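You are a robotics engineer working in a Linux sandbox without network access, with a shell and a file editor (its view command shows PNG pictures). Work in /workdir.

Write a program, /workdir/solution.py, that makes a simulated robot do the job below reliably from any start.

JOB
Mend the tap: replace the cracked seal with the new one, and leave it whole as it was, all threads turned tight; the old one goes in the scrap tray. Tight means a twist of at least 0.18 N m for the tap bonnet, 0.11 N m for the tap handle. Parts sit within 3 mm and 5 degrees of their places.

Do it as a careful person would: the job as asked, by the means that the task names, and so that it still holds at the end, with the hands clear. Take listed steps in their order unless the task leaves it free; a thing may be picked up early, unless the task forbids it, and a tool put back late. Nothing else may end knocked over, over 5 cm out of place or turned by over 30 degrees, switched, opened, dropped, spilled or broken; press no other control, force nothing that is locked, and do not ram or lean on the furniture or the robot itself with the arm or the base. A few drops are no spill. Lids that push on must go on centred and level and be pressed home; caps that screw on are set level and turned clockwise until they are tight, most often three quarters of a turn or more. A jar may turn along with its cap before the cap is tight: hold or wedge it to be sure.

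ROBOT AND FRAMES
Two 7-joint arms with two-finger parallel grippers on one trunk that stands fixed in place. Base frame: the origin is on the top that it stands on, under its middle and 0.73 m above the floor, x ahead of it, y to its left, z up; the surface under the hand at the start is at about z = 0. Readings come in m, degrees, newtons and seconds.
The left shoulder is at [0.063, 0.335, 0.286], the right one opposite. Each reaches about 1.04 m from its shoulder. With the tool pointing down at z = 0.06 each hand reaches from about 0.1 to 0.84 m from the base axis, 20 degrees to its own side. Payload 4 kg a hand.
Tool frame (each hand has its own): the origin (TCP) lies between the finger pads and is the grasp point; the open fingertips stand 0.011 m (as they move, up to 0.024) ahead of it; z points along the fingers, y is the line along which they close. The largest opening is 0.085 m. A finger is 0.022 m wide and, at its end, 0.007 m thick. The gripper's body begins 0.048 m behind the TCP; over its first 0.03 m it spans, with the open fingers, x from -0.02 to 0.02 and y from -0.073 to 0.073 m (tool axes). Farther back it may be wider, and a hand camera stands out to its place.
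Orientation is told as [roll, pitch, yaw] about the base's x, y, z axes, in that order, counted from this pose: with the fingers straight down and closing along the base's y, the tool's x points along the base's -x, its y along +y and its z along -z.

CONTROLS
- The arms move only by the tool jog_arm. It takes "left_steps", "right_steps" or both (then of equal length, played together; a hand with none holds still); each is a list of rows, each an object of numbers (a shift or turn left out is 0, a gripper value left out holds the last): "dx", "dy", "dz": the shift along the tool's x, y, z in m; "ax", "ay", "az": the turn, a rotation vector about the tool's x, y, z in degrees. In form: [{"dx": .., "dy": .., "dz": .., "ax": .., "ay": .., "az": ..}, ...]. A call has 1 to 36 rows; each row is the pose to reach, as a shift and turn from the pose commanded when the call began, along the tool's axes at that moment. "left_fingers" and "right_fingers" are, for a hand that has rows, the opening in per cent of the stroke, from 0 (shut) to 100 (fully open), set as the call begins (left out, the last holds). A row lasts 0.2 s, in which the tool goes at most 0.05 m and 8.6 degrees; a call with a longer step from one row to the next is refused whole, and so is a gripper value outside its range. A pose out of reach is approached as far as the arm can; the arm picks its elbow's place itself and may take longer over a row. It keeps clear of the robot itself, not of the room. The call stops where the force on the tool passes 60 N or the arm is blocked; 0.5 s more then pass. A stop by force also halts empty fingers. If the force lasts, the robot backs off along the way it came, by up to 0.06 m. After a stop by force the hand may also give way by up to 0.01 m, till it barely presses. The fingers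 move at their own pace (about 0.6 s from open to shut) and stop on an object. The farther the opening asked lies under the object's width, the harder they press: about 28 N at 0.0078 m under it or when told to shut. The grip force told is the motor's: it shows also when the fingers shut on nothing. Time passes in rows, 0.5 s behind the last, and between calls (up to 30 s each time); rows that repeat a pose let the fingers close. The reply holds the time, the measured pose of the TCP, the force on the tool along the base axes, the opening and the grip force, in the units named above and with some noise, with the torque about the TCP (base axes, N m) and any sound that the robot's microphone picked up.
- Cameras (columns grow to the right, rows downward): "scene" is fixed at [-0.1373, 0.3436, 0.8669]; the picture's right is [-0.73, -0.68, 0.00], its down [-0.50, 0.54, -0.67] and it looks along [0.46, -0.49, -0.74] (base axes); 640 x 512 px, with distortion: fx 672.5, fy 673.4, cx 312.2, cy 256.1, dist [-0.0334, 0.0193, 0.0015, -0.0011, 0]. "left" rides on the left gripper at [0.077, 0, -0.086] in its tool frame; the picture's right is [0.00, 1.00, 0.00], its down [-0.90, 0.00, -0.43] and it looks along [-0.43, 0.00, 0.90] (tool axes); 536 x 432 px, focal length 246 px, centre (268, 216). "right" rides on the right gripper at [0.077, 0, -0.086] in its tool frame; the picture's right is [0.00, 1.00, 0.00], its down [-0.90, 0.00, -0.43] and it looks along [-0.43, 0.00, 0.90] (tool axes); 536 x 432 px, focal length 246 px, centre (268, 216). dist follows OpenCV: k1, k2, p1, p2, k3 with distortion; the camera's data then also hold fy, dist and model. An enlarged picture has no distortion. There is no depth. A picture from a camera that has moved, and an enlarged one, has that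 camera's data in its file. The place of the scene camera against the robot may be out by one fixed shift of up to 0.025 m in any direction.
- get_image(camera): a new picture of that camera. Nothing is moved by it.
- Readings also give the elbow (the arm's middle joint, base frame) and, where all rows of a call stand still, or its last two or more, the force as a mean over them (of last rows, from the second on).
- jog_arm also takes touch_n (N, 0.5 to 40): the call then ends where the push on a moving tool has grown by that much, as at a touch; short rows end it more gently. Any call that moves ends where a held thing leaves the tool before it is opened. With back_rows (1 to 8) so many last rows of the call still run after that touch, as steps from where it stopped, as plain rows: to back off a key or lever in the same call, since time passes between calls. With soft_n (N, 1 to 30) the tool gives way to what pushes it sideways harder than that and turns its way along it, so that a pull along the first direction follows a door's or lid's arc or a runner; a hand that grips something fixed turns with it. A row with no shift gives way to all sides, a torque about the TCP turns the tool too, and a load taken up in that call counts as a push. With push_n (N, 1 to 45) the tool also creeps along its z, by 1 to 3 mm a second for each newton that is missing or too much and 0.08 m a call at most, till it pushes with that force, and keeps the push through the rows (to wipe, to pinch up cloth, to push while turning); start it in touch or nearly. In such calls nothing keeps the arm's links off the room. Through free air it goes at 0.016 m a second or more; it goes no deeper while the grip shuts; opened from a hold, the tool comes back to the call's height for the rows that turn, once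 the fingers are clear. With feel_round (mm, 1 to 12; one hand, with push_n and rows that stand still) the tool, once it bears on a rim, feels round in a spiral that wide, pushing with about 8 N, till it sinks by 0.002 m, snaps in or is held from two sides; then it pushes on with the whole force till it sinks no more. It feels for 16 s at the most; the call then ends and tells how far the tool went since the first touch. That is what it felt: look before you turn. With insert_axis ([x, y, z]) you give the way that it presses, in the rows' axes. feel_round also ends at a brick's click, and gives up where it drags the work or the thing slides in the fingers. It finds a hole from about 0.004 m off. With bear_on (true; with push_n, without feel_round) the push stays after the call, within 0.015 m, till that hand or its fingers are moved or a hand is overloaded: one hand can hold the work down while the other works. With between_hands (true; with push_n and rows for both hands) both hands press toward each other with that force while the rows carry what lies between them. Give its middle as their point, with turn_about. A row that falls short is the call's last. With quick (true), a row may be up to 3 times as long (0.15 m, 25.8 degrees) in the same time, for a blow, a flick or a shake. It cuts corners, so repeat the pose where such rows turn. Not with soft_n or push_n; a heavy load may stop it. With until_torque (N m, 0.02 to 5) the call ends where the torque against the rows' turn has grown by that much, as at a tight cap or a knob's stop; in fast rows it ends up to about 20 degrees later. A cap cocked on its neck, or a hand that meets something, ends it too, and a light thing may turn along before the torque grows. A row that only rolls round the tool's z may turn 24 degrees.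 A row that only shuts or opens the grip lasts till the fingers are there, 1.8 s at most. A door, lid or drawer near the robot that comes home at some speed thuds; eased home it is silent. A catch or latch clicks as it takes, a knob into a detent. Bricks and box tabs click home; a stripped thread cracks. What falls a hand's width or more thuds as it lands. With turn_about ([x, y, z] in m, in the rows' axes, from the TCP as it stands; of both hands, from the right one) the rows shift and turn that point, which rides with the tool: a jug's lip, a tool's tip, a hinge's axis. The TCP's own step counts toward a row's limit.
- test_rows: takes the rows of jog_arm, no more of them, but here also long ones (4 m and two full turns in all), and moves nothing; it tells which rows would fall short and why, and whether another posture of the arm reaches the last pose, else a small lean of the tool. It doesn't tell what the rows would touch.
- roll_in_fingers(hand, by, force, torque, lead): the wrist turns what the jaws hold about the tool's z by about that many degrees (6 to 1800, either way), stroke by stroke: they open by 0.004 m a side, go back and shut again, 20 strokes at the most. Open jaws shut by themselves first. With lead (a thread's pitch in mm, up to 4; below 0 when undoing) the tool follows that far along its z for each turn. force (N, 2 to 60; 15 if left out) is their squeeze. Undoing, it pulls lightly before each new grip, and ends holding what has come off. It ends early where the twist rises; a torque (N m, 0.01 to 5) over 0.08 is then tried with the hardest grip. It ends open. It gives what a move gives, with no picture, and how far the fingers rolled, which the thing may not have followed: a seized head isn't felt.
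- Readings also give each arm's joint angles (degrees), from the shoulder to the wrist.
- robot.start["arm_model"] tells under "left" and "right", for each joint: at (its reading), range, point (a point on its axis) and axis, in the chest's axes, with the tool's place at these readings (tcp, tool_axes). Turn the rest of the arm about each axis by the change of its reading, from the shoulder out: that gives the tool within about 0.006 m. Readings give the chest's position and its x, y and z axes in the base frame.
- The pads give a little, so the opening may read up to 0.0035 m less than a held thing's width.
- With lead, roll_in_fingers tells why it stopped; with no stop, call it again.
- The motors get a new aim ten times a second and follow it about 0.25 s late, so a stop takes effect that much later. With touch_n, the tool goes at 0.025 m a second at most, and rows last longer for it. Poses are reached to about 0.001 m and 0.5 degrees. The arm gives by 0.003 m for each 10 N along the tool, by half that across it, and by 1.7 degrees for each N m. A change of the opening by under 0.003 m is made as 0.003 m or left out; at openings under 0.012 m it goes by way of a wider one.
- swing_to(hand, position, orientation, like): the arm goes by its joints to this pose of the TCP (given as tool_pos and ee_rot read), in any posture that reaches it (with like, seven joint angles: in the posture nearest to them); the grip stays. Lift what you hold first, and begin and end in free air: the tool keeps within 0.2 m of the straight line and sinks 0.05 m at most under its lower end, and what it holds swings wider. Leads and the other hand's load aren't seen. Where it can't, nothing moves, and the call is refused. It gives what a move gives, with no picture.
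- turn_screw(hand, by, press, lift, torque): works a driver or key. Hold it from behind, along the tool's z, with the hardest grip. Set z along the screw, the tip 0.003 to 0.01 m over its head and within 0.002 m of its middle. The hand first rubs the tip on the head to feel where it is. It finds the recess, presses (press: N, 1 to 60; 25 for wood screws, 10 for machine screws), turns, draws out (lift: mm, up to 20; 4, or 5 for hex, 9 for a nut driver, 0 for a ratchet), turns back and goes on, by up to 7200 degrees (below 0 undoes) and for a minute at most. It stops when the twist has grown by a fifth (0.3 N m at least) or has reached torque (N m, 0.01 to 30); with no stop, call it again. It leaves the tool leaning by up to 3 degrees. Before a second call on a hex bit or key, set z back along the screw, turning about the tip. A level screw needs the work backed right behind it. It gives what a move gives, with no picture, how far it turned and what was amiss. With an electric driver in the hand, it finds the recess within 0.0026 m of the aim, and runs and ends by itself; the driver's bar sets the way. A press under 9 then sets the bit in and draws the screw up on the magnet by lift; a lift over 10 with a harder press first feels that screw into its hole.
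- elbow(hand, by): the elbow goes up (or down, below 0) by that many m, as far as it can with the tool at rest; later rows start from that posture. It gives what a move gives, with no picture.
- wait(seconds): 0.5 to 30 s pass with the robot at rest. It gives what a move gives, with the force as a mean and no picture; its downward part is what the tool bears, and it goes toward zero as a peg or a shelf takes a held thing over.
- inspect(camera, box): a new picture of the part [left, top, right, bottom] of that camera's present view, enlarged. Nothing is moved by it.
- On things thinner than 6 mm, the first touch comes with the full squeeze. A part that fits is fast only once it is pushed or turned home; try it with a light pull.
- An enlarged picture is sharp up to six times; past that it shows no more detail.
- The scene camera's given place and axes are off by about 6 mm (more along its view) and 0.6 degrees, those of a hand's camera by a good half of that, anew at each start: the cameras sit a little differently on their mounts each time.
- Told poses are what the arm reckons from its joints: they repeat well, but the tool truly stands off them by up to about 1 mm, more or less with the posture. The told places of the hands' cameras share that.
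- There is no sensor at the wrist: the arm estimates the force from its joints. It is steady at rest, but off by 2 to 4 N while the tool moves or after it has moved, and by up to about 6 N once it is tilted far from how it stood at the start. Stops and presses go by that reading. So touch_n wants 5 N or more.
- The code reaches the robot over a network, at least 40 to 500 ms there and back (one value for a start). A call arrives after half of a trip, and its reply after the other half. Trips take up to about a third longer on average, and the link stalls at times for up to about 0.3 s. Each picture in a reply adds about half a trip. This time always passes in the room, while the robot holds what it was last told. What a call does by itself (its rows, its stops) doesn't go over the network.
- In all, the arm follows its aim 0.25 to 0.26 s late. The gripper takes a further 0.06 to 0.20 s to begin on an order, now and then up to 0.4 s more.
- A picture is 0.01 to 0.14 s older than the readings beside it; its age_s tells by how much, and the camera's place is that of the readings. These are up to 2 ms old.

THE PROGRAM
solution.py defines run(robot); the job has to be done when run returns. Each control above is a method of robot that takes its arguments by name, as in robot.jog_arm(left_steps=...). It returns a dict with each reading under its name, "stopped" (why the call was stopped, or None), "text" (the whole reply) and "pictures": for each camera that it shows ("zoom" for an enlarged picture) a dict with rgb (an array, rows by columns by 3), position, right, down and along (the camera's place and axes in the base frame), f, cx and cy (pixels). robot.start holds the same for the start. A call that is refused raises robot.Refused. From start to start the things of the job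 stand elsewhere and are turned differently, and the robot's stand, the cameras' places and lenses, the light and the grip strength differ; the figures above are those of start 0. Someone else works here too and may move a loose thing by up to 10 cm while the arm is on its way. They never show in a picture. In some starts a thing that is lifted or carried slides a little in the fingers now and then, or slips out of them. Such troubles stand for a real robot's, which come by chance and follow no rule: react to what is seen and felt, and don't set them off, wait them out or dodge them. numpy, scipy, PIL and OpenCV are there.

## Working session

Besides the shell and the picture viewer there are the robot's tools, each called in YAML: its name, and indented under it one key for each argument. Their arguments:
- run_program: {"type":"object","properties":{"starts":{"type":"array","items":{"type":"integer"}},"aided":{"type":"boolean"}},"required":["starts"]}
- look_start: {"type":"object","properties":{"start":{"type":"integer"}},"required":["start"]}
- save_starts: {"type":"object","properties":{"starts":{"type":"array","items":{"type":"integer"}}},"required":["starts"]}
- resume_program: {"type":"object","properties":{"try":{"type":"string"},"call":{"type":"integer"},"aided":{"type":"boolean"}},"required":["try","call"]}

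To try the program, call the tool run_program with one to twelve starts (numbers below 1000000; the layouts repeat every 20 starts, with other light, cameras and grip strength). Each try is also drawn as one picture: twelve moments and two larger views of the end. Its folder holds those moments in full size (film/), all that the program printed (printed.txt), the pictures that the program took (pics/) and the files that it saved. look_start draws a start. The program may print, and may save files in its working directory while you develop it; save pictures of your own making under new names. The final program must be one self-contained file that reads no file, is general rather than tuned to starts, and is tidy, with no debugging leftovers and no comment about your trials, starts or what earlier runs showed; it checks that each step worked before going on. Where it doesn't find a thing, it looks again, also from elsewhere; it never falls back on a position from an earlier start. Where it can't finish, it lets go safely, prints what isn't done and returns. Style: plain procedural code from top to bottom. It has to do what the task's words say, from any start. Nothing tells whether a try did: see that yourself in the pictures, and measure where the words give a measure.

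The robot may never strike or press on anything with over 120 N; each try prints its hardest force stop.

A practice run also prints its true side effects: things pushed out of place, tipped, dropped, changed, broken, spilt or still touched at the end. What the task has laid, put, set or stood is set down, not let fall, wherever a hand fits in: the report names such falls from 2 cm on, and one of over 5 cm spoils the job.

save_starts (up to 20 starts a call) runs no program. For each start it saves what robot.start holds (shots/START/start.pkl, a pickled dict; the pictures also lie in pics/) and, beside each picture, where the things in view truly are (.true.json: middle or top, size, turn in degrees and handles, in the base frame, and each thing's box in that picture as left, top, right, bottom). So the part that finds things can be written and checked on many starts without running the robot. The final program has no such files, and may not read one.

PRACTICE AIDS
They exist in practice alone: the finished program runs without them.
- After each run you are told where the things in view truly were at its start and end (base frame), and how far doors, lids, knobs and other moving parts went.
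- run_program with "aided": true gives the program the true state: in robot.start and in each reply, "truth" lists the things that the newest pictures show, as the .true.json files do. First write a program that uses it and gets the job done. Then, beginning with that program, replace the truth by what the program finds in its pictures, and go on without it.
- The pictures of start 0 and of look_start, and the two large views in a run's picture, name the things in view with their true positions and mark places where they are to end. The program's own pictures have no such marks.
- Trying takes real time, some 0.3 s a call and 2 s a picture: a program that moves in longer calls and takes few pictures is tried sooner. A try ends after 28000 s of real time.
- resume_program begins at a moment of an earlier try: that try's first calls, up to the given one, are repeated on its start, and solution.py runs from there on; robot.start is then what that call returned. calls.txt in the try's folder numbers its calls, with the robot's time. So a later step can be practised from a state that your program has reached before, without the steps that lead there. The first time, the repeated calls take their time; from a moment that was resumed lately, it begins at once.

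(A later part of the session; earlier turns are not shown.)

```bash
cd /workdir/w; cat p_job.py
```

```text
# ---------------------------------------------------------------- finding things

def overlook(hand, y, lean):
    """A picture down on the table from high above; more lean looks nearer to the robot."""
    pose = np.array([0.39 - 0.0016 * lean, y, 0.42 - 0.0015 * lean, 0, lean, easy_yaw(hand, (0.36, y)) / 3])
    start = state['aim'][hand]
    waypoints = route(hand, pose) if world else [raised(start, max(0, 0.38 - start[2])), pose]
    glide(hand, path_by([start, *waypoints]) + [pose], None if state['held'] else 0.06)
    return wide_view(hand)


def views():
    """Rounds of four pictures that cover the table, each round from other places."""
    for middle in (0.05, -0.04, 0.14):
        hands = sorted(SIDE, key=lambda hand: hand != state['hand'])
        yield [overlook(hand, middle + 0.2 * SIDE[hand], lean) for lean in (24, 0) for hand in hands]


def survey():
    """Map the table with both hand cameras."""
    tap = tray = seal = None
    for pics in views():
        leaflet = leaflet_cells(pics[0]) | leaflet_cells(pics[2])
        for pic in pics:
            printed = leaflet_cells(pic) | leaflet
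            tap = spot_tap(pic, printed) if tap is None else tap
            tray = spot_tray(pic) if tray is None else tray
            seal = spot_blue(pic, printed) if seal is None else seal
        if tap is not None and tray is not None and seal is not None:
            world.update({'tap': tap, 'tray': tray, 'leaflet': leaflet_heights(leaflet), 'wall': far_edge(pics),
                          'last seen': {}, 'thread hand': 'right' if tap[1] > 0 else 'left'})
            world['parts'] = {part['name']: (part, on_stud(part['seat']), UP) for part in PARTS}
            world['parts']['new seal'] = (NEW_SEAL, seal, UP)
            world['first views'], world['first places'] = pics, list(world['parts'].values())
            map_clutter(pics)
            return
    raise Setback('the tap, the scrap tray or the new seal is not to be seen')


def map_clutter(pics):
    """Mark what stands on the table besides the things that are known by name; the larger, the higher."""
    cells = [clutter_cells(pic) for pic in pics]
    looks = sum(seen for _, seen in cells)
    odd = 2 * sum(grown(odd, 0.008) & seen for odd, seen in cells) > looks
    world['clutter'] = np.zeros(odd.shape)
    for blob in blobs(odd & ~grown(height_map() > 0, 0.016), 0.0006):
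        area = hull(blob).sum() * CELL ** 2
        world['clutter'][hull(blob) if area < 0.015 else blob] = 0.034 if area < 0.012 else 0.06
    world['clutter'][looks == 0] = 0.034


def study_tap(hand):
    """Take the tap's exact place, as this arm reckons it."""
    x, y, heading = world['tap']
    for yaw in (0, 60, -60):
        hover([hand], (x, y), 0.27, np.degrees(heading) + yaw, 0.05)
        pic = close_view(hand, np.array([x + 0.04 * np.cos(heading), y + 0.04 * np.sin(heading), 0]), 0.1)
        trials = [world['tap'] + [0, 0, turn] for turn in np.radians(np.arange(-6, 7, 1.5))]
        shifts = [best_shift(pic, *plate_edges(place), grid(0.001, 0.012, 0.012, 0), 2) for place in trials]
        best = int(np.argmax([score for _, score in shifts]))
        place, match = fit_plate(pic, trials[best] + shifts[best][0], (4, 2, 2))
        if match > 0.5:
            world['tap'] = place
            world['parts'].update({part['name']: (part, on_stud(part['seat']), UP) for part in PARTS[:3]})
            return
    raise Setback('there is no clear picture of the tap')


def find_tray():
    for pics in views():
        for pic in pics:
            if (tray := spot_tray(pic)) is not None:
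                world['tray'] = tray
                return
    raise Setback('the scrap tray is not to be seen')


def resting_fits(pic, part, place):
    """The best fit near a place for each way that a part can rest, and the best of them propped up on something."""
    floor = height_map()[round_cells(place, 0.01)].min()
    floor *= floor < 0.006
    fits = [find_near(pic, part, [(np.r_[place[:2], floor + resting_height(part, axis)], axis) for axis in axes], 0.03)
            for axes in resting_axes(part)]
    best = max(fits, key=lambda fit: fit[2])
    propped = find_near(pic, part, [best[:2]], 0.003, leeway=0.005)
    return [fit for fit in fits + [propped] * bool(propped[2] > best[2] + 0.1) if fit[2] > 0.45]


def identify(part, place, yaw):
    """Look closely at a place from three sides; True if they agree that the part rests there, whichever way up."""
    pics, fits = [], []
    for turn in (0, 60, 120):
        try:
            hand = hover(SIDE, place, 0.13, (yaw + turn) * SIDE[state['hand']], 0.06, leans=(0, -25, 25))
        except Setback:
            return False
        pics.append(view_of(hand, part, place * [1, 1, 0] + 0.015 * UP, 0.03))
        fits += [fit for fit in resting_fits(pics[-1], part, place)
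                 if all(np.linalg.norm(fit[0] - other) > 0.012 for _, other, _ in world['parts'].values())]
        if not fits:
            return False
    matches = [np.mean([find_near(pic, part, [fit[:2]], 0.001)[2] for pic in pics]) for fit in fits]
    if max(matches) < 0.53:
        return False
    centre, axis, _ = fits[np.argmax(matches)]
    world['parts'][part['name']] = (part, centre, np.sign(axis[2]) * UP if abs(axis[2]) > 0.995 else axis)
    return True


def seen_on_stud(part, least_match):
    hand = hover([world['thread hand']], world['tap'], max(0.16, part['seat'] + 0.08), 0, 0.05)
    return height_on_stud(hand, part, STUD_TOP + part['height'] / 2 - part['seat'], least_match) is not None


def look_for(part):
    """Find a part that has fallen or been moved: on the stud, or wherever the table looks different."""
    last = world['last seen'].get(part['name'], world['tap'])
    near_stud = np.linalg.norm(last[:2] - world['tap'][:2]) < 0.05
    if near_stud and seen_on_stud(part, 0.7):
        return
    for yaw, pics in zip((0, 30, -30), views()):
        world['tray'] = next((tray for tray in map(spot_tray, pics) if tray is not None), world['tray'])
        known = list(world['parts'].values()) + world['first places']
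        worth = novelty(pics, world['first views'], known) * (world['leaflet'] < 0.06) * ~ROBOT_CELLS
        places = peaks(worth / (1 + distances(last) / 0.3), 4, 0.03) + [last]
        blue = [spot_blue(pic, world['leaflet'] > 0) for pic in pics[:2] if part is NEW_SEAL]
        if any(identify(part, place, yaw) for place in blue + places if place is not None):
            return
    if not seen_on_stud(part, 0.55):
        raise Setback(f"the {part['name']} is not to be found")


def free_spots(hands):
    """Bare places on the table near the tap that these hands get at with ease, the best first."""
    bare = (height_map() == 0) & WORK_AREA & (CELLS[..., 0] < world['wall'])
    room = cv2.distanceTransform(bare.astype(np.uint8), cv2.DIST_L2, 5) * CELL
    worth = 6 * np.minimum(room, 0.085) - distances(world['tap']) - 3 * np.maximum(0, 0.16 - CELLS[..., 0])
    for hand in SIDE:
        out = distances(SHOULDER * [1, SIDE[hand], 1])
        worth -= 5 * np.maximum(0, abs(out - 0.46) - 0.16 if hand in hands else 0.19 - out)
    return peaks(np.where(room > 0.035, worth, -np.inf), 6, 0.05)


# ---------------------------------------------------------------- taking and setting down

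def on_stud(height):
    return np.r_[world['tap'][:2], height]


def is_on_stud(part):
    known = world['parts'].get(part['name'])
    return known is not None and same_place(known[1], world['tap']) and known[1][2] > 0.07


def open_for(part):
    return part['width'] + 0.013


def shut_on(hand, part):
    set_fingers(hand, part['shut'])
    if reading(hand, 'finger_force') < 1.5 or abs(reading(hand, 'width') - part['width'] + 0.001) > 0.0035:
        set_fingers(hand, open_for(part))
        world['parts'].pop(part['name'], None)
        raise Setback(f"the {part['name']} is not between the fingers")


def note_held(hand, part, centre, axis):
    pose = measured(hand)
    axes = axes_of(pose)
    state['held'] = (part, ((centre - pose[:3]) @ axes) * [1, 0, 1], in_tool(part, axis, pose))
    del world['parts'][part['name']]


def held_centre(pose):
    return pose[:3] + axes_of(pose) @ state['held'][1]


def release(hand, axis=UP):
    part, centre = state['held'][0], held_centre(measured(hand))
    state['held'], world['parts'][part['name']] = None, (part, centre, axis)
    set_fingers(hand, open_for(part))


def in_tool(part, axis, pose):
    """A part's axis in the tool's axes; of a seal's two ends, the one toward the hand counts as its top."""
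    axis = axis @ axes_of(pose)
    return -axis if axis[2] > 0 and not part['turns'] else axis


def righting_lean(axis):
    """The lean that brings a held part upright, from its axis in the tool's axes."""
    return np.degrees(np.arctan2(axis[0], -axis[2]))


def over_floor(pose, floor):
    """The pose, raised where needed to keep the fingertips off the floor."""
    lean = np.radians(pose[4])
    return raised(pose, max(0, floor + 0.024 * np.cos(lean) + 0.011 * abs(np.sin(lean)) - pose[2]))


def grasp_pose(part, centre, axis, yaw, lean=0.0):
    pose = np.r_[centre + part['grip'] * axis, 0, lean, yaw]
    pose[:3] -= part['depth'] * axes_of(pose)[:, 2]
    return over_floor(pose, max(0, centre[2] - resting_height(part, axis)) + 0.0022)


def carry_pose(centre, yaw, tipped=0.0):
    """The pose that has the held part's centre there, and its axis upright or tipped by so many degrees."""
    _, offset, axis = state['held']
    pose = np.array([0, 0, 0, 0, righting_lean(axis) + tipped, yaw])
    pose[:3] = centre - axes_of(pose) @ offset
    return pose


def yaws_for(axis):
    """The yaws that put the line of the jaws across a part's axis."""
    heading = np.degrees(np.arctan2(axis[1], axis[0]))
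    return YAWS if abs(axis[2]) > 0.99 else [yaw for yaw in (heading - 180, heading, heading + 180) if abs(yaw) < 165]


def failures(hand, pose):
    """How often a pose like this one was out of reach or gave no hold."""
    return sum(hand == other and all(abs(pose - tried) < [0.03, 0.03, 0.015, 90, 15, 20])
               for other, tried in state['failed'])


def grips(part, centre, axis, tops):
    """The ways to take a part, as (cost, hand, pose, the lean that would then bring it upright)."""
    poses = [grasp_pose(part, centre, axis, yaw, lean) for yaw in yaws_for(axis) for lean in LEANS]
    return [(awkwardness(hand, pose, open_for(part), tops) + 70 * failures(hand, pose), hand, pose,
             righting_lean(in_tool(part, axis, pose))) for hand in SIDE for pose in poses]


def can_lean(lean):
    return LEANS[0] - 3 < lean < LEANS[-1] + 5


def detour(lean):
    """The cost of first setting down a part that is held so: upright if the hand can lean that far, else lying."""
    return 15 + (lean / 22) ** 2 if can_lean(lean) else 60 if can_lean(lean + 90) or can_lean(lean - 90) else np.inf


def least_strain(hand, place, leans):
    return min(strain(hand, np.r_[place, 0, lean, yaw]) for yaw in YAWS for lean in leans)


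def clear_of_stud(part, height):
    """How far a part with its centre at this height has to rise to be well above the stud."""
    return STUD_TOP + 0.012 + part['height'] / 2 - height


def reach_round(part, onward):
    """Bring an open hand round a part and give the hand, or None if there is no room for the fingers."""
    _, centre, axis = world['parts'][part['name']]
    options = [(cost + min(onward(hand, lean), detour(lean)), hand, [backed(pose, 0.05), pose])
               for cost, hand, pose, lean in grips(part, centre, axis, obstacles(centre)) if cost < np.inf]
    if not any(option[0] < np.inf for option in options):
        return None
    hand, pose = first_in_reach(options)
    state['failed'].append((hand, pose))
    travel(hand, backed(pose, 0.05), open_for(part))
    for radius in (0.012, 0.004):
        centre, axis = see_part(hand, part, centre, axis, radius)
        pose = grasp_pose(part, centre, axis, min(yaws_for(axis), key=lambda yaw: abs(yaw - pose[5])), pose[4])
        go(hand, backed(pose, (pose - state['aim'][hand])[:3] @ axes_of(pose)[:, 2]))
        if not feel_to(hand, pose) and not is_at(hand, pose):
            free_the_hand()
            return None
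    return hand


def drag_clear(part):
    """Draw a part that is hemmed in out into the open, under the shut fingertips."""
    _, centre, axis = world['parts'][part['name']]
    crowd = cv2.GaussianBlur((height_map(centre) > 0.006).astype(np.float32), (0, 0), 0.02 / CELL)
    if is_on_stud(part) or crowd[round_cells(centre, 0.003)].max() < 0.02:
        return
    goal = peaks(np.where(round_cells(centre, 0.035), -crowd, -np.inf), 1, 0)[0]
    way, tops = (goal - centre) * [1, 1, 0], obstacles(centre)
    top = centre + 0.1 * way + resting_height(part, -axis) * UP
    poses = [over_floor(backed(np.r_[top, 0, lean, yaw], 0.024), top[2] - 0.002) for yaw in YAWS for lean in LEANS[:-2]]
    hand, pose = first_in_reach([(awkwardness(hand, pose, 0, tops), hand, [backed(pose, 0.05), pose])
                                 for hand in SIDE for pose in poses])
    travel(hand, backed(pose, 0.05), 0)
    del world['parts'][part['name']]
    world['last seen'][part['name']] = goal
    feel_to(hand, backed(pose, -0.003), force=6, pace=0.003)
    jog(hand, straight(state['aim'][hand], state['aim'][hand] + np.r_[way, 0, 0, 0], 0.003), bound=True, push_n=7)


def pick_up(part, onward):
    """Take a part that is not screwed on; onward(hand, lean) is the cost of going on with it so. Gives the hand."""
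    world['last seen'][part['name']] = world['parts'][part['name']][1]
    hand = reach_round(part, onward)
    if not hand:
        drag_clear(part)
        raise Setback(f"the fingers do not get round the {part['name']}")
    (_, centre, axis), pose = world['parts'][part['name']], state['aim'][hand]
    away = raised(pose, clear_of_stud(part, centre[2])) if is_on_stud(part) else backed(pose, 0.04)
    shut_on(hand, part)
    note_held(hand, part, centre, axis)
    if not feel_to(hand, away, force=12):
        release(hand, axis)
        raise Setback(f"the {part['name']} does not come away")
    state['failed'].pop()
    return hand


def fetch(part, onward):
    """Get a part into a hand that can go on with it, by way of the table where it has to be righted or passed on."""
    for _ in range(5):
        hand = unscrew(part) if part['turns'] and is_on_stud(part) else pick_up(part, onward)
        see_held(hand)
        if onward(hand, righting_lean(state['held'][2])) < 15:
            return hand
        put_aside(hand, min(SIDE, key=lambda other: onward(other, 0)))
    raise Setback(f"there is no good hold on the {part['name']}")


def bring_over(hand, centre, lift, yaw, tipped=0.0):
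    """Carry the held part to that much above a place, minding how it sits in the fingers."""
    travel(hand, raised(carry_pose(centre, yaw, tipped), lift))
    for _ in range(3):
        as_thought = see_held(hand)
        if not can_lean(righting_lean(state['held'][2]) + tipped):
            raise Setback('the part has swung too far in the fingers')
        go(hand, raised(carry_pose(centre, yaw, tipped), lift))
        if as_thought:
            break


def lower_to(hand, pose, force=6):
    """Lower the held part till it bears on something; gives how far over the pose. A seal is too soft to be felt."""
    feel_to(hand, raised(pose, -0.005 if state['held'][0]['turns'] else -0.001), force, pace=0.003)
    return measured(hand)[2] - pose[2]


def set_down(hand, centre, yaw, tipped, floor):
    """Lower the held part to a floor, let go and see it rest there; gives its centre."""
    part = state['held'][0]
    pose = over_floor(carry_pose(centre, yaw, tipped), floor)
    axis = axes_of(pose) @ state['held'][2]
    if lower_to(hand, pose) > 0.003:
        world['clutter'][round_cells(centre, 0.01)] = 0.01
        raise Setback(f"the {part['name']} does not get down to its place")
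    release(hand, axis)
    go(hand, raised(state['aim'][hand], 0.05))
    axis = max(sum(resting_axes(part), []), key=lambda rest: rest @ axis if part['turns'] else abs(rest @ axis))
    return see_part(hand, part, np.r_[centre[:2], floor + resting_height(part, axis)], axis, 0.008)[0]


def put_aside(hand, next_hand):
    """Stand the held part on a bare place of the table, or else lay it so that the next grip can right it."""
    (part, _, held_axis), tops, options = state['held'], obstacles(), []
    lean = righting_lean(held_axis)
    tipped = 0 if can_lean(lean) else -90 * np.sign(lean)
    for rank, spot in enumerate(free_spots({hand, next_hand})):
        for yaw in YAWS:
            axis = axes_of([0, 0, 0, 0, lean + tipped, yaw]) @ held_axis
            centre = spot + resting_height(part, axis) * UP
            pose = over_floor(carry_pose(centre, yaw, tipped), 0)
            cost = rank + awkwardness(hand, pose, open_for(part), tops)
            if tipped and cost < np.inf:
                cost += min(grip[0] + detour(grip[3]) for grip in grips(part, centre, axis, tops))
            options.append((cost, hand, [raised(pose, 0.04), pose]))
    _, pose = first_in_reach(options)
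    centre = np.r_[held_centre(pose)[:2], resting_height(part, axes_of(pose) @ held_axis)]
    bring_over(hand, centre, 0.04, pose[5], tipped)
    set_down(hand, centre, pose[5], tipped, 0.0)


# ---------------------------------------------------------------- the stud and its threads

def stud_pose(part, height, yaw):
    return grasp_pose(part, on_stud(height), UP, yaw)


def stroke_yaws(hand, part):
    """The least and the greatest yaw of a stroke of the wrist on the tap."""
    tops, options = obstacles(world['tap']), []
    for low in range(-150, 151 - STROKE, 10):
        sweep = [stud_pose(part, part['seat'], low + turn) for turn in range(0, STROKE + 1, 30)]
        cost = max(awkwardness(hand, pose, open_for(part), tops) for pose in sweep)
        options.append((cost, hand, [raised(sweep[0], 0.07)] + sweep))
    high = first_in_reach(options)[1][5]
    return high - STROKE, high


def centre_on_stud(hand):
    """Shut jaws centre themselves on a part on the stud, which tells the axis's place along their line."""
    pose = measured(hand)
    across = axes_of(pose)[:2, 1]
    world['tap'][:2] += 0.6 * across * ((pose[:2] - world['tap'][:2]) @ across)


def stroke(hand, start, end, pull=0.0, opening=None, rate=24, **options):
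    """Turn the tool on the stud's axis from one pose to the other, and pull upward if asked; True unless stopped."""
    path = [state['aim'][hand], start] + straight(start, end, turn=rate) + [raised(end, pull)] * 2 * (pull > 0)
    return jog(hand, path, opening, bound=True, **options)


def unscrew(part):
    """Turn a part off its thread stroke by stroke, with a light pull after each, and lift it off; gives the hand."""
    hand = world['thread hand']
    low, high = stroke_yaws(hand, part)
    height, lead = world['parts'][part['name']][1][2], part['pitch'] * STROKE / 360
    travel(hand, raised(stud_pose(part, height, low), max(clear_of_stud(part, height), 0.045)), open_for(part))
    if not feel_to(hand, stud_pose(part, height, low)):
        raise Setback(f"the fingers do not get round the {part['name']}")
    for _ in range((part['turns'] + 3) * 360 // STROKE):
        shut_on(hand, part)
        centre_on_stud(hand)
        end = stud_pose(part, height + lead, high)
        stroke(hand, stud_pose(part, height, low), end, pull=0.003)
        height = min(height + lead, part['seat'] + part['turns'] * part['pitch'] + 0.002)
        if measured(hand)[2] > end[2] + 0.0018:
            note_held(hand, part, on_stud(height + 0.0025), UP)
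            if feel_to(hand, raised(state['aim'][hand], clear_of_stud(part, height + 0.003)), force=12):
                return hand
            state['held'] = None
        else:
            centre_on_stud(hand)
        world['parts'][part['name']] = (part, on_stud(height), UP)
        stroke(hand, stud_pose(part, height, high), stud_pose(part, height, low), opening=open_for(part))
    raise Setback(f"the {part['name']} does not come off its thread")


def put_on_stud(part, yaws):
    """Fetch a part and lower it over the stud, to its seat or to the start of its thread; gives the hand."""
    centre = on_stud(part['seat'] + part['turns'] * part['pitch'])
    lift = clear_of_stud(part, centre[2])

    def onward(hand, lean):
        fit = hand == world['thread hand'] and abs(lean) < (12 if part['turns'] else 22)
        return (lean / 10) ** 2 if fit else np.inf

    hand = fetch(part, onward)
    tops, poses = obstacles(centre), [carry_pose(centre, yaw) for yaw in yaws]
    options = [(awkwardness(hand, pose, open_for(part), tops), hand, [raised(pose, lift), pose]) for pose in poses]
    yaw = first_in_reach(options)[1][5]
    for _ in range(4):
        bring_over(hand, centre, lift, yaw)
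        pose = carry_pose(centre, yaw)
        short = lower_to(hand, pose)
        if 0.003 < short < lift - 0.02:
            short = lower_to(hand, pose, 12)
        if abs(short) < 0.003:
            return hand
        go(hand, raised(pose, lift))
    raise Setback(f"the {part['name']} does not go onto the stud")


def twist_at_rest(hand):
    state['readings'] = state['robot'].wait(seconds=0.5)
    return reading(hand, 'ft_torque')[2]


def tighten(hand, part, yaw):
    """Turn on a little at a time; True if letting go then takes the twist of a tight thread off the wrist.

    The torque reading drifts while the arm moves, and slipping pads carry less between the bonnet's ribs.
    """
    twists = []
    for turn in (50, 9, 9, 9, 9, 9, 9):
        shut_on(hand, part)
        stroke(hand, stud_pose(part, part['seat'], yaw), stud_pose(part, part['seat'], yaw - turn), rate=5)
        held, yaw = twist_at_rest(hand), yaw - turn
        set_fingers(hand, open_for(part))
        twists.append(held - twist_at_rest(hand))
        if len(twists) > 1 and max(twists) > TIGHT:
            return True
    return False


def screw_on(hand, low, high):
    """Screw the held part down from the start of its thread: all its turns, and on till it is tight."""
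    part = state['held'][0]
    lead, rest = part['pitch'] * STROKE / 360, held_centre(measured(hand))[2] - 0.0005
    jog(hand, [carry_pose(on_stud(rest - lead * k / 16), high - STROKE * k / 16) for k in range(17)], bound=True)
    release(hand)
    to_go = 360 * part['turns'] - STROKE
    go(hand, stud_pose(part, part['seat'] + part['pitch'] * to_go / 360, low))
    for _ in range((part['turns'] + 4) * 360 // STROKE):
        height = part['seat'] + part['pitch'] * max(to_go, 0) / 360
        stroke(hand, stud_pose(part, height, measured(hand)[5]), stud_pose(part, height, high), opening=open_for(part))
        if to_go > 15:
            shut_on(hand, part)
            centre_on_stud(hand)
            end = stud_pose(part, max(height - lead, part['seat']), low)
            if stroke(hand, stud_pose(part, height, high), end, rate=20, until_torque=0.33):
                centre_on_stud(hand)
            to_go -= high - measured(hand)[5]
        elif tighten(hand, part, high):
            return
    raise Setback(f"the {part['name']} does not get tight")


def check_seated(hand, part):
    """Lift the open hand and see that the part sits at its proper height."""
    go(hand, raised(state['aim'][hand], 0.055))
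    for turn in (0, -45 * np.sign(state['aim'][hand][5] or 1)):
        go(hand, state['aim'][hand] + [0, 0, 0, 0, 0, turn])
        height = height_on_stud(hand, part, 0.008, 0.55)
        if height is not None and height < 0.0025:
            return
    if height is None:
        del world['parts'][part['name']]
    raise Setback(f"the {part['name']} is not at its seat")


# ---------------------------------------------------------------- the steps of the job

def get_ready():
    """Map the table roughly, find the cameras' true places, and map it again with them."""
    state['mount'] = {hand: np.zeros(6) for hand in SIDE}
    survey()
    for hand in SIDE:
        calibrate(hand)
    park('right')
    survey()
    study_tap(world['thread hand'])


def take_off(part):
    if is_on_stud(part):
        hand = unscrew(part)
        put_aside(hand, hand)


def in_tray(hand, place):
    """Whether the tray's red floor is seen all round this place."""
    ring = round_cells(place, 0.032) & ~round_cells(place, 0.02)
    red, seen = red_cells(wide_view(hand), TRAY_FLOOR)
    return red[ring].sum() > 0.7 * max(seen[ring].sum(), 0.4 * ring.sum())


def lies_in_tray(part):
    known, floor = world['parts'].get(part['name']), box_cells(world['tray'], -0.06, 0.06, 0.045)
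    return known is not None and known[1][2] < 0.02 and floor[round_cells(known[1], 0.004)].all()


def lay_in_tray(hand, part):
    """Set the held part down in or near the tray's middle, wherever the tray now stands."""
    for _ in range(3):
        middle, tops, options = np.r_[world['tray'][:2], TRAY_FLOOR + part['height'] / 2], obstacles(), []
        for shift in grid(0.015, 0.015, 0.015, 0):
            for tipped in (0, 10, -10, 20, -20):
                poses = [over_floor(carry_pose(middle + shift, yaw, tipped), TRAY_FLOOR) for yaw in YAWS]
                options += [(awkwardness(hand, pose, open_for(part), tops) + abs(tipped) / 5 + 600 * np.linalg.norm(shift),
                             hand, [raised(pose, 0.08), pose]) for pose in poses]
        _, pose = first_in_reach(options)
        centre, tipped = np.r_[held_centre(pose)[:2], middle[2]], pose[4] - righting_lean(state['held'][2])
        bring_over(hand, centre, 0.08, pose[5], tipped)
        if in_tray(hand, centre):
            break
        find_tray()
    else:
        raise Setback('the scrap tray is not where it should be')
    if not in_tray(hand, set_down(hand, centre, pose[5], tipped, TRAY_FLOOR)):
        find_tray()
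        if not lies_in_tray(part):
            raise Setback(f"the {part['name']} lies beside the scrap tray")


def scrap(part):
    ease = {hand: least_strain(hand, np.r_[world['tray'][:2], 0.03], LEANS[1:-3]) for hand in SIDE}
    try:
        hand = fetch(part, lambda hand, lean: ease[hand] + (lean / 22) ** 2 if can_lean(lean) else np.inf)
    except Setback:
        if not lies_in_tray(part):
            raise
    else:
        lay_in_tray(hand, part)


def slip_on(part):
    hand = put_on_stud(part, YAWS)
    release(hand)
    check_seated(hand, part)


def put_back(part):
    low, high = stroke_yaws(world['thread hand'], part)
    hand = put_on_stud(part, [high])
    screw_on(hand, low, high)
    check_seated(hand, part)


def free_the_hand():
    """Take the working hand up and out of things, and set down what it holds, to be looked at afresh."""
    hand = state['hand']
    if not state['held'] and reading(hand, 'finger_force') > 1.5:
        set_fingers(hand, reading(hand, 'width') + 0.013)
    by = np.clip(0.25 - state['aim'][hand][2], 0, 0.06)
    feel_to(hand, (raised if state['held'] else backed)(state['aim'][hand], by), force=15)
    if state['held']:
        part = state['held'][0]
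        see_held(hand)
        put_aside(hand, hand)
        del world['parts'][part['name']]


def attempt(step, *parts):
    """Do a step; after a setback find its part again and start it over. True if it got done."""
    for setbacks in range(10):
        try:
            for part in parts:
                if setbacks:
                    free_the_hand()
                if part['name'] not in world['parts']:
                    look_for(part)
            step(*parts)
            return True
        except (Setback, state['robot'].Refused) as problem:
            print(f'Setback: {problem}.')
    return False


def withdraw():
    free_the_hand()
    for hand in sorted(SIDE, key=lambda hand: hand != state['hand']):
        park(hand)


def run(robot):
    world.clear()
    state.update(robot=robot, readings=robot.wait(seconds=0.5), held=None, hand='right', camera={}, failed=[])
    state['aim'] = {hand: measured(hand) for hand in SIDE}
    steps = [('find the things', get_ready), ('take off the handle', take_off, HANDLE),
             ('take off the bonnet', take_off, BONNET), ('scrap the cracked seal', scrap, OLD_SEAL),
             ('fit the new seal', slip_on, NEW_SEAL), ('screw on the bonnet', put_back, BONNET),
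             ('screw on the handle', put_back, HANDLE)]
    undone, blocked = [], False
    for name, step, *parts in steps:
        if blocked or not attempt(step, *parts):
            undone.append(name)
            # A cracked seal that has rolled out of reach is no reason to leave the tap in pieces.
            blocked = blocked or step is not scrap or state['held'] or is_on_stud(OLD_SEAL)
    print('Not done: ' + ', '.join(undone) + '.' if undone else 'The tap is mended.')
    for _ in range(3 * bool(world)):
        try:
            withdraw()
            break
        except (Setback, robot.Refused) as problem:
            print(f'Setback while withdrawing: {problem}.')
```

```bash
cd /workdir; grep -n -i -A28 "lay_in_tray" runs/040_start102/log.txt | cut -c1-220 | head -80; ls runs/040_start102 | head -30
```

```text
001_wide_right.pkl
002_wide_left.pkl
003_wide_right.pkl
004_wide_left.pkl
005_wide_left.pkl
006_cal.pkl
007_wide_right.pkl
008_cal.pkl
009_wide_right.pkl
010_wide_left.pkl
011_wide_right.pkl
012_wide_left.pkl
013_tap_left.pkl
014_held_handle.pkl
015_held_handle.pkl
016_see_handle.pkl
017_held_bonnet.pkl
018_held_bonnet.pkl
019_see_bonnet.pkl
020_see_cracked_seal.pkl
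021_see_cracked_seal.pkl
022_held_cracked_seal.pkl
023_held_cracked_seal.pkl
024_held_cracked_seal.pkl
025_held_cracked_seal.pkl
026_wide_left.pkl
027_see_cracked_seal.pkl
028_wide_left.pkl
029_see_new_seal.pkl
030_see_new_seal.pkl
```

```bash
cd /workdir; grep -n -v -E "stroke|set_finge" runs/040_start102/log.txt | cut -c1-230 | sed -n 1,150p | grep -n -A32 -B6 "held_cracked" | tail -70; ls runs/040_start102/film; ls runs | tail -20
```

```text
76-160: 310.7 #147   jog l reach_rou 2 [119.5, -20.9, 161.9] [0.1, 0.3, -0.1] F [0.2, -1.2, 2.2] Tz 0.14 w 33.2 0.0 el 0.69  
77-161: 312.1 #148   jog l feel_to 10 [119.8, -19.9, 111.9] [0.0, -0.1, 0.0] F [0.6, 0.4, 0.9] Tz 0.08 w 33.2 0.1 el 0.67  
78-162: 314.9 #149 see cracked seal match 0.71 [119.0, -20.4, 91.7] [0.0, 0.0, 1.0] moved [-0.1, -0.1, 0.2] err None 021_see_cracked_seal
79-163: 314.9 #150   jog l reach_rou 2 [119.4, -20.0, 112.3] [-0.1, -0.1, 0.0] F [0.6, 0.3, 0.9] Tz 0.06 w 33.2 0.2 el 0.67  
80-164: 316.3 #151   jog l feel_to 1 [119.4, -19.9, 112.2] [0.0, -0.1, 0.0] F [0.5, 0.3, 0.9] Tz 0.04 w 33.2 0.1 el 0.67  
81-166: 318.4 #153   jog l feel_to 11 [119.2, -20.9, 166.0] [-0.1, -0.1, -0.1] F [-0.2, 0.6, 0.9] Tz -0.12 w 20.8 18.8 el 0.69  
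82:167: 321.3 #154 held cracked seal match 0.85 [0.3, -0.3, 19.4] [-0.1, -0.3] was [0.1, 0.0, 20.6] [-0.2, 0.0] err None 022_held_cracked_seal
83-168: 321.3 #155   test left hand would fall short: row 3, 4, 5, 6 (row 3: the arm would meet the other arm; short by 0.072 m and 34.0 degrees; another po
84-169: 321.3 #156   test left hand would fall short: row 3, 4, 5, 6 (row 3: the arm would meet the other arm; short by 0.072 m and 30.0 degrees; another po
85-170: 321.3 #157   test left hand would fall short: row 3, 4, 5, 6 (row 3: the arm would meet the other arm; short by 0.141 m and 53.0 degrees; another po
86-171: 321.3 #158   test left hand would fall short: row 3, 4, 5, 6 (row 3: the arm would meet the other arm; short by 0.119 m and 34.0 degrees; no clear p
87-172: 321.3 #159   test left hand would fall short: row 3, 4, 5 (row 3: the arm would meet the other arm; short by 0.049 m and 22.0 degrees; another postu
88-173: 321.3 #160   test left hand would fall short: row 3, 4, 5, 6 (row 3: the arm would meet the other arm; short by 0.118 m and 28.0 degrees; another po
89-174: 321.3 #161   test left hand would fall short: row 3, 4 (row 3: joint 4 at its end (1 is at the shoulder); short by 0.006 m and 2.0 degrees; another 
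90-175: 321.3 #162   test left hand would fall short: row 3, 4, 5, 6 (row 3: the arm would meet the other arm; short by 0.087 m and 36.0 degrees; another po
91-176: 321.3 #163   test left hand would fall short: row 3, 4, 5 (row 3: the arm would meet the other arm; short by 0.071 m and 30.0 degrees; another postu
92-177: 321.3 #164   test left hand would fall short: row 3, 4, 5 (row 3: the arm would meet the other arm; short by 0.051 m and 26.0 degrees; another postu
93-178: 321.3 #165   test left hand would fall short: row 3, 4, 5, 6 (row 3: the arm would meet the other arm; short by 0.133 m and 25.0 degrees; another po
94-179: 321.3 #166 plan left [197.0, -332.0, 29.0] [0.0, -0.1, 150.0] cost 13.0
95-180: 321.3 #167   jog l travel 18 [182.0, -272.9, 187.7] [-0.2, -0.2, 121.3] F [-0.3, -0.1, 1.6] Tz 0.04 w 20.5 17.9 el 0.55  
96-181: 331.6 #168   jog l travel 7 [196.4, -331.0, 107.9] [-0.1, -0.2, 150.1] F [1.1, 0.2, 1.2] Tz 0.03 w 20.5 17.3 el 0.46  
97:182: 333.9 #169 held cracked seal match 0.64 [-0.3, 0.5, 18.6] [0.4, -3.0] was [0.3, -0.3, 19.4] [-0.1, -0.3] err None 023_held_cracked_seal
98-183: 333.9 #170   jog l bring_ove 2 [197.5, -331.2, 107.5] [0.0, 0.3, 150.0] F [0.8, -0.1, 1.1] Tz 0.03 w 20.5 17.8 el 0.47  
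99:184: 335.7 #171 held cracked seal match 0.76 [-0.2, 0.9, 17.8] [0.6, -0.3] was [-0.3, 0.5, 18.6] [0.4, -3.0] err None 024_held_cracked_seal
100-185: 335.7 #172   jog l bring_ove 2 [197.5, -331.1, 107.3] [0.0, 0.3, 150.1] F [0.8, -0.1, 1.1] Tz 0.0 w 20.5 17.6 el 0.47  
101:186: 337.1 #173 held cracked seal match 0.75 [-0.2, 1.0, 17.9] [0.8, 0.0] was [-0.2, 0.9, 17.8] [0.6, -0.3] err None 025_held_cracked_seal
102-187: 337.1 #174   jog l bring_ove 2 [197.8, -330.3, 106.5] [0.0, 0.8, 150.1] F [1.0, 0.0, 0.4] Tz 0.07 w 20.5 17.8 el 0.47  
103-188: 338.5 #175 wide 026_wide_left
104-189: 338.5 #175 in_tray True [197.0, -331.4, 9.5]
105-190: 338.5 #176   jog l feel_to 27 [197.7, -330.7, 29.0] [0.0, 0.8, 150.0] F [0.9, 0.0, 4.6] Tz 0.1 w 20.5 17.7 el 0.44  
106-192: 345.9 #178   jog l set_down 3 [198.4, -330.1, 77.1] [0.1, 0.8, 150.1] F [-0.2, 0.4, 1.6] Tz 0.0 w 33.5 0.1 el 0.46  
107-193: 347.2 #179 see cracked seal match 0.93 [197.9, -329.2, 9.6] [0.0, 0.0, 1.0] moved [1.0, 2.2, 0.1] err None 027_see_cracked_seal
108-194: 347.2 #180 wide 028_wide_left
109-195: 347.2 #180 in_tray True [197.9, -329.2, 9.6]
110-196: 347.2 #180 STEP ['new seal']
111-197: 347.2 #180 slip_on ['new seal']
112-198: 347.2 #180 put_on_stud ['new seal']
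113-199: 347.2 #180 pick_up ['new seal']
114-200: 347.2 #181 plan left [253.0, 155.0, 28.0] [0.0, 10.0, 15.0] cost 1.3
115-201: 347.2 #182   jog l travel 29 [260.4, 157.1, 77.6] [0.1, 9.8, 14.9] F [-1.3, 0.7, 1.7] Tz 0.1 w 33.5 0.0 el 0.67  
116-202: 355.7 #183 see new seal match 0.98 [248.2, 153.4, 5.6] [-0.0, -0.0, 1.0] moved [-1.0, -0.4, 0.1] err None 029_see_new_seal
117-203: 355.7 #184   jog l reach_rou 2 [259.7, 156.0, 78.6] [0.0, 9.8, 14.9] F [-1.7, 0.3, 1.2] Tz 0.09 w 33.5 0.0 el 0.67  
118-204: 357.1 #185   jog l feel_to 11 [251.6, 154.3, 28.5] [0.1, 9.8, 14.9] F [1.1, 0.2, 0.9] Tz 0.07 w 33.5 0.0 el 0.64  
119-205: 359.9 #186 see new seal match 0.94 [248.0, 153.4, 5.7] [-0.01, -0.0, 1.0] moved [-0.1, 0.1, 0.1] err None 030_see_new_seal
120-206: 359.9 #187   jog l reach_rou 2 [251.7, 154.4, 28.6] [0.0, 9.8, 14.9] F [1.1, 0.2, 1.0] Tz 0.07 w 33.5 0.2 el 0.64  
121-207: 361.2 #188   jog l feel_to 1 [251.6, 154.4, 28.6] [0.0, 9.8, 14.9] F [1.1, 0.2, 1.0] Tz 0.06 w 33.5 0.1 el 0.64  
122-209: 363.2 #190   jog l feel_to 9 [257.8, 156.0, 67.5] [0.1, 9.8, 14.8] F [-1.1, 0.2, -0.1] Tz -0.03 w 18.9 7.7 el 0.67  
123-210: 365.6 #191 held new seal match 0.97 [-0.4, -0.4, 23.1] [9.4, 0.4] was [-0.2, 0.0, 23.1] [10.1, 0.1] err None 031_held_new_seal
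124-211: 365.6 #192 plan left [123.0, -19.0, 114.0] [0.0, 9.4, 0.0] cost 0.8
125-212: 365.6 #193   jog l travel 12 [123.2, -19.6, 168.1] [0.1, 9.4, 0.1] F [1.0, 0.2, 1.2] Tz 0.07 w 18.9 7.6 el 0.68  
126-213: 369.5 #194 held new seal match 0.89 [-0.8, -0.7, 22.7] [9.0, 0.5] was [-0.4, -0.4, 23.1] [9.4, 0.4] err None 032_held_new_seal
127-214: 369.5 #195   jog l bring_ove 2 [122.5, -19.6, 167.0] [0.0, 9.4, 0.1] F [1.1, 0.0, 1.3] Tz 0.09 w 18.9 7.9 el 0.68  
128-215: 370.9 #196   jog l feel_to 18 [121.9, -19.2, 114.0] [-0.3, 9.0, 0.1] F [1.3, 0.4, 2.8] Tz 0.09 w 20.5 14.0 el 0.67 stopped in row 18 (left hand): the force on the tool changed by as much as was asked; the commanded pose now l
129-217: 376.5 #197 check_seated ['left', 'new seal']
130-218: 376.5 #198   jog l check_sea 3 [122.4, -19.3, 169.1] [-0.3, 9.0, 0.1] F [1.9, -0.5, 0.6] Tz -0.07 w 34.0 0.0 el 0.69  
131-219: 377.8 #199   jog l check_sea 1 [122.4, -19.2, 168.8] [-0.2, 9.0, 0.1] F [1.9, -0.5, 0.6] Tz -0.07 w 34.0 0.2 el 0.68  
132-220: 378.6 #200 stud new seal match 0.78 over seat [-0.7, -0.0, 0.0] err None 033_stud_new_seal
133-221: 378.6 #200 STEP ['bonnet']
00_0s.png
01_27s.png
02_66s.png
03_97s.png
04_127s.png
05_160s.png
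06_222s.png
07_278s.png
08_345s.png
09_426s.png
10_558s.png
11_661s.png
037_start58
037_start59
037_start62
037_start68
037_start72
037_start82
038_start82
039_start68
040_start102
040_start60
040_start61
040_start63
040_start64
040_start65
040_start69
040_start70
040_start71
040_start74
040_start75
040_start88
```

View /workdir/runs/040_start102/film/08_345s.png

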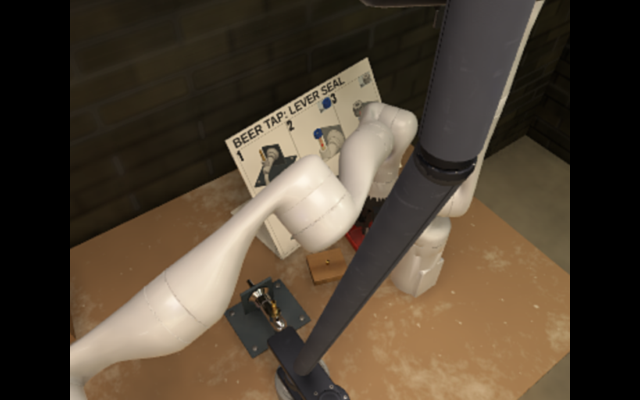

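```bash
cd /workdir; sed -n 188,195p runs/040_start102/log.txt | cut -c1-400; grep -n "tray" runs/040_start102/log.txt | head; cat w/d_hooks.py | head -80; cat w/build.sh
```

```text
 338.5 #175 wide 026_wide_left
 338.5 #175 in_tray True [197.0, -331.4, 9.5]
 338.5 #176   jog l feel_to 27 [197.7, -330.7, 29.0] [0.0, 0.8, 150.0] F [0.9, 0.0, 4.6] Tz 0.1 w 20.5 17.7 el 0.44  
 344.8 #177   jog l set_finge 1 [197.4, -330.6, 27.4] [0.0, 0.8, 150.0] F [0.8, -0.8, 4.2] Tz 0.11 w 34.0 0.1 el 0.44  
 345.9 #178   jog l set_down 3 [198.4, -330.1, 77.1] [0.1, 0.8, 150.1] F [-0.2, 0.4, 1.6] Tz 0.0 w 33.5 0.1 el 0.46  
 347.2 #179 see cracked seal match 0.93 [197.9, -329.2, 9.6] [0.0, 0.0, 1.0] moved [1.0, 2.2, 0.1] err None 027_see_cracked_seal
 347.2 #180 wide 028_wide_left
 347.2 #180 in_tray True [197.9, -329.2, 9.6]
189: 338.5 #175 in_tray True [197.0, -331.4, 9.5]
195: 347.2 #180 in_tray True [197.9, -329.2, 9.6]


# ---------------------------------------------------------------- DEV HOOKS
import pickle as _pk, time as _tm, traceback as _tb, sys as _sys
_log = open('log.txt', 'w'); _D = dict(n=0, truth=None, calls=0, pic=None, fit=None)
def _f(v, k=1, d=1): return np.round(np.asarray(v, float) * k, d).tolist()
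def _say(*a):
    print('%6.1f #%d' % (state['readings'].get('t', 0) if 'readings' in state else 0, _D['calls']), *a, file=_log); _log.flush()
_NAMES = {'handle': 'tap handle', 'bonnet': 'tap bonnet'}
def _true(name):
    for t in _D['truth'] or []:
        if t['name'] == _NAMES.get(name, name): return t
class _Robot:
    def __init__(s, r): s.r = r; s.Refused = r.Refused; s.start = r.start
    def __getattr__(s, k):
        def call(**kw):
            try: r = getattr(s.r, k)(**kw)
            except Exception as e: _say('REFUSED', k, e); raise
            finally: _D['calls'] += 1
            if k in ('inspect', 'get_image'): _D['truth'] = r.get('truth')
            if k == 'test_rows' and 'fall short' in r['text']: _say('  test', r['text'][:130])
            if k in ('elbow', 'swing_to'): _say('  ', k, kw['hand'], _f(r[kw['hand'] + '_elbow'], 1, 2), _f(r[kw['hand'] + '_tool_pos'], 1000), r[kw['hand'] + '_joint angles'], r['stopped'] or '')
            if k == 'jog_arm':
                h = 'left' if 'left_steps' in kw else 'right'
                extra = [l for l in r['text'].split('\n') if not l.startswith(('left', 'right', 'chest', 't:', 'stopped', 'hardest', 'stops so'))]
                _say('  jog', h[0], next(f.name[:9] for f in _tb.extract_stack()[::-1] if f.name not in ('call','jog','glide','<genexpr>','go','g')), len(kw[h + '_steps']), _f(r[h + '_tool_pos'], 1000), r[h + '_ee_rot'], 'F', r[h + '_ft_force'], 'Tz', r[h + '_ft_torque'][2], 'w', _f(r[h + '_width'], 1000), r[h + '_finger_force'], 'el', _f(r[h + '_elbow'][2], 1, 2), (r['stopped'] or '')[:400], extra or '')
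                if extra or (r['stopped'] and 'changed by as much' not in r['stopped']): print('%.0f' % r['t'], (r['stopped'] or '')[:100], str(extra)[:100])
            return r
        return call
def _plain(pic): return {k: (_plain(v) if k == 'as told' else v) for k, v in pic.items() if isinstance(k, str)}
def _keep(tag, pic, **more):
    _D['n'] += 1; name = '%03d_%s' % (_D['n'], tag.replace(' ', '_'))
    d = _plain(pic); d.update(truth=_D['truth'], **more)
    _pk.dump(d, open(name + '.pkl', 'wb')); return name
def _wrap(name, after=None):
    f = globals()[name]
    def g(*a, **k):
        if not after: _say(name, [x['name'] if isinstance(x, dict) else x for x in a if isinstance(x, str) or isinstance(x, dict) and 'name' in x])
        before = state.get('held'); r = f(*a, **k)
        if after: after(r, before, *a, **k)
        return r
    globals()[name] = g
def _err(name, c):
    t = _true(name); return (_f(c - t['centre'], 1000), 'tilt', t.get('tilt')) if t else None
def _a_close(r, b, hand, *a): _D['pic'] = r
def _a_wide(r, b, hand): _say('wide', _keep('wide_' + hand, r))
def _a_mount(r, b, pic): _say('cal', 'match %.2f' % r[1], _f(r[0], 1000), _keep('cal', pic))
def _a_near(r, b, pic, part, guesses, radius, leeway=0):
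    _say('see', part['name'], 'match %.2f' % r[2], _f(r[0], 1000), _f(r[1], 1, 2), 'moved', _f(r[0] - guesses[0][0], 1000), 'err', _err(part['name'], r[0]), _keep('see_' + part['name'], pic, part=part['name'], guess=(guesses, radius, leeway), fit=r))
def _a_stud(r, b, pic, part, centre, rise):
    _say('stud', part['name'], 'match %.2f' % r[2], 'over seat', _f(r[0] - centre, 1000), 'err', _err(part['name'], r[0]), _keep('stud_' + part['name'], pic, part=part['name'], guess=(centre, rise), fit=r))
def _a_held(r, b, pic, part, centre, axis):
    _say('held', part['name'], 'match %.2f' % r[2], _f(r[0], 1000), _f(np.degrees(r[1][:2])), 'was', _f(centre, 1000), _f(np.degrees(axis[:2])), 'err', _err(part['name'], pic['tool'][0] + pic['tool'][1] @ r[0]), _keep('held_' + part['name'], pic, part=part['name'], guess=(centre, axis), fit=r))
def _a_study(r, b, hand): _say('tap', hand, _f(world['tap'][:2], 1000), _f(np.degrees(world['tap'][2])), _keep('tap_' + hand, _D['pic']))
def _a_first(r, b, options): _say('plan', r[0], _f(r[1][:3], 1000, 0), _f(r[1][3:]), 'cost %.1f' % min(o[0] for o in options if o[2][-1] is r[1]))
def _dump(name): _pk.dump(dict(world, **{'first views': [_plain(p) for p in world['first views']]}), open(name, 'wb'))
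def _a_survey(r, b): _say('survey', _f(world['tap'], 1, 3), _f(world['tray'], 1, 3), _f(world['parts']['new seal'][1], 1, 3), 'wall', world['wall']); _dump('world.pkl')
def _a_twist(r, b, hand): _say('twist', r)
def _a_tray(r, b, hand, place): _say('in_tray', r, _f(place, 1000))
def _a_peaks(r, b, worth, count, apart): _say('peaks', [(_f(p[:2], 1000, 0), round(float(worth[distances(p) < 0.001].max()), 2)) for p in r])
for _n, _a in (('close_view', _a_close), ('wide_view', _a_wide), ('fit_mount', _a_mount), ('find_near', _a_near), ('find_on_stud', _a_stud), ('find_in_fingers', _a_held), ('study_tap', _a_study), ('first_in_reach', _a_first), ('survey', _a_survey), ('in_tray', _a_tray), ('twist_at_rest', _a_twist), ('peaks', _a_peaks)): _wrap(_n, _a)
for _n in ('unscrew', 'put_aside', 'pick_up', 'put_on_stud', 'screw_on', 'scrap', 'slip_on', 'look_for', 'identify', 'check_seated', 'free_the_hand', 'find_tray', 'drag_clear'): _wrap(_n)
_print = print
def print(*a, **k):
    if 'file' not in k and a and str(a[0]).startswith(('Setback', 'Not done', 'The tap')): _say('>>>', *a)
    _print(*a, **k)
_attempt = attempt
def attempt(step, *a):
    if 'first views' in world:
        _pk.dump((dict(world, **{'first views': [_plain(p) for p in world['first views']]}), {k: ({h: _plain(c) for h, c in v.items()} if k == 'camera' else v) for k, v in state.items() if k != 'robot'}), open('ck_%d.pkl' % _D['calls'], 'wb'))
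    _say('STEP', [x['name'] for x in a])
    return _attempt(step, *a)
def _restore(robot, path):
    w, s = _pk.load(open(path, 'rb')); named = {p['name']: p for p in PARTS}
    world.update(w); state.update(s, robot=_Robot(robot)); _D['calls'] = int(path.split('ck_')[1][:-4])
    if 'wall' not in w:
        pics, parts = w['first views'], w['parts']; world['leaflet'] = leaflet_cells(pics[0]) | leaflet_cells(pics[2]); world['wall'] = far_edge(pics)
        world['parts'] = {p[0]['name']: p for p in w['first places']}; map_clutter(pics); state['failed'] = []
    if world['leaflet'].dtype == bool: world['leaflet'] = leaflet_heights(world['leaflet'])
    world['first places'] = [(named[p['name']], c, a) for p, c, a in w['first places']]
cd /workdir/w
cat p_head.py v_core.py > all.py; printf '\n\n' >> all.py; cat v_plan.py p_move.py p_job.py >> all.py
if [ "$1" = final ]; then cp all.py ../solution.py; else cat all.py d_hooks.py $2 > ../solution.py; fi
python3 lint.py; python3 -c "import ast;ast.parse(open('/workdir/solution.py').read())"
```

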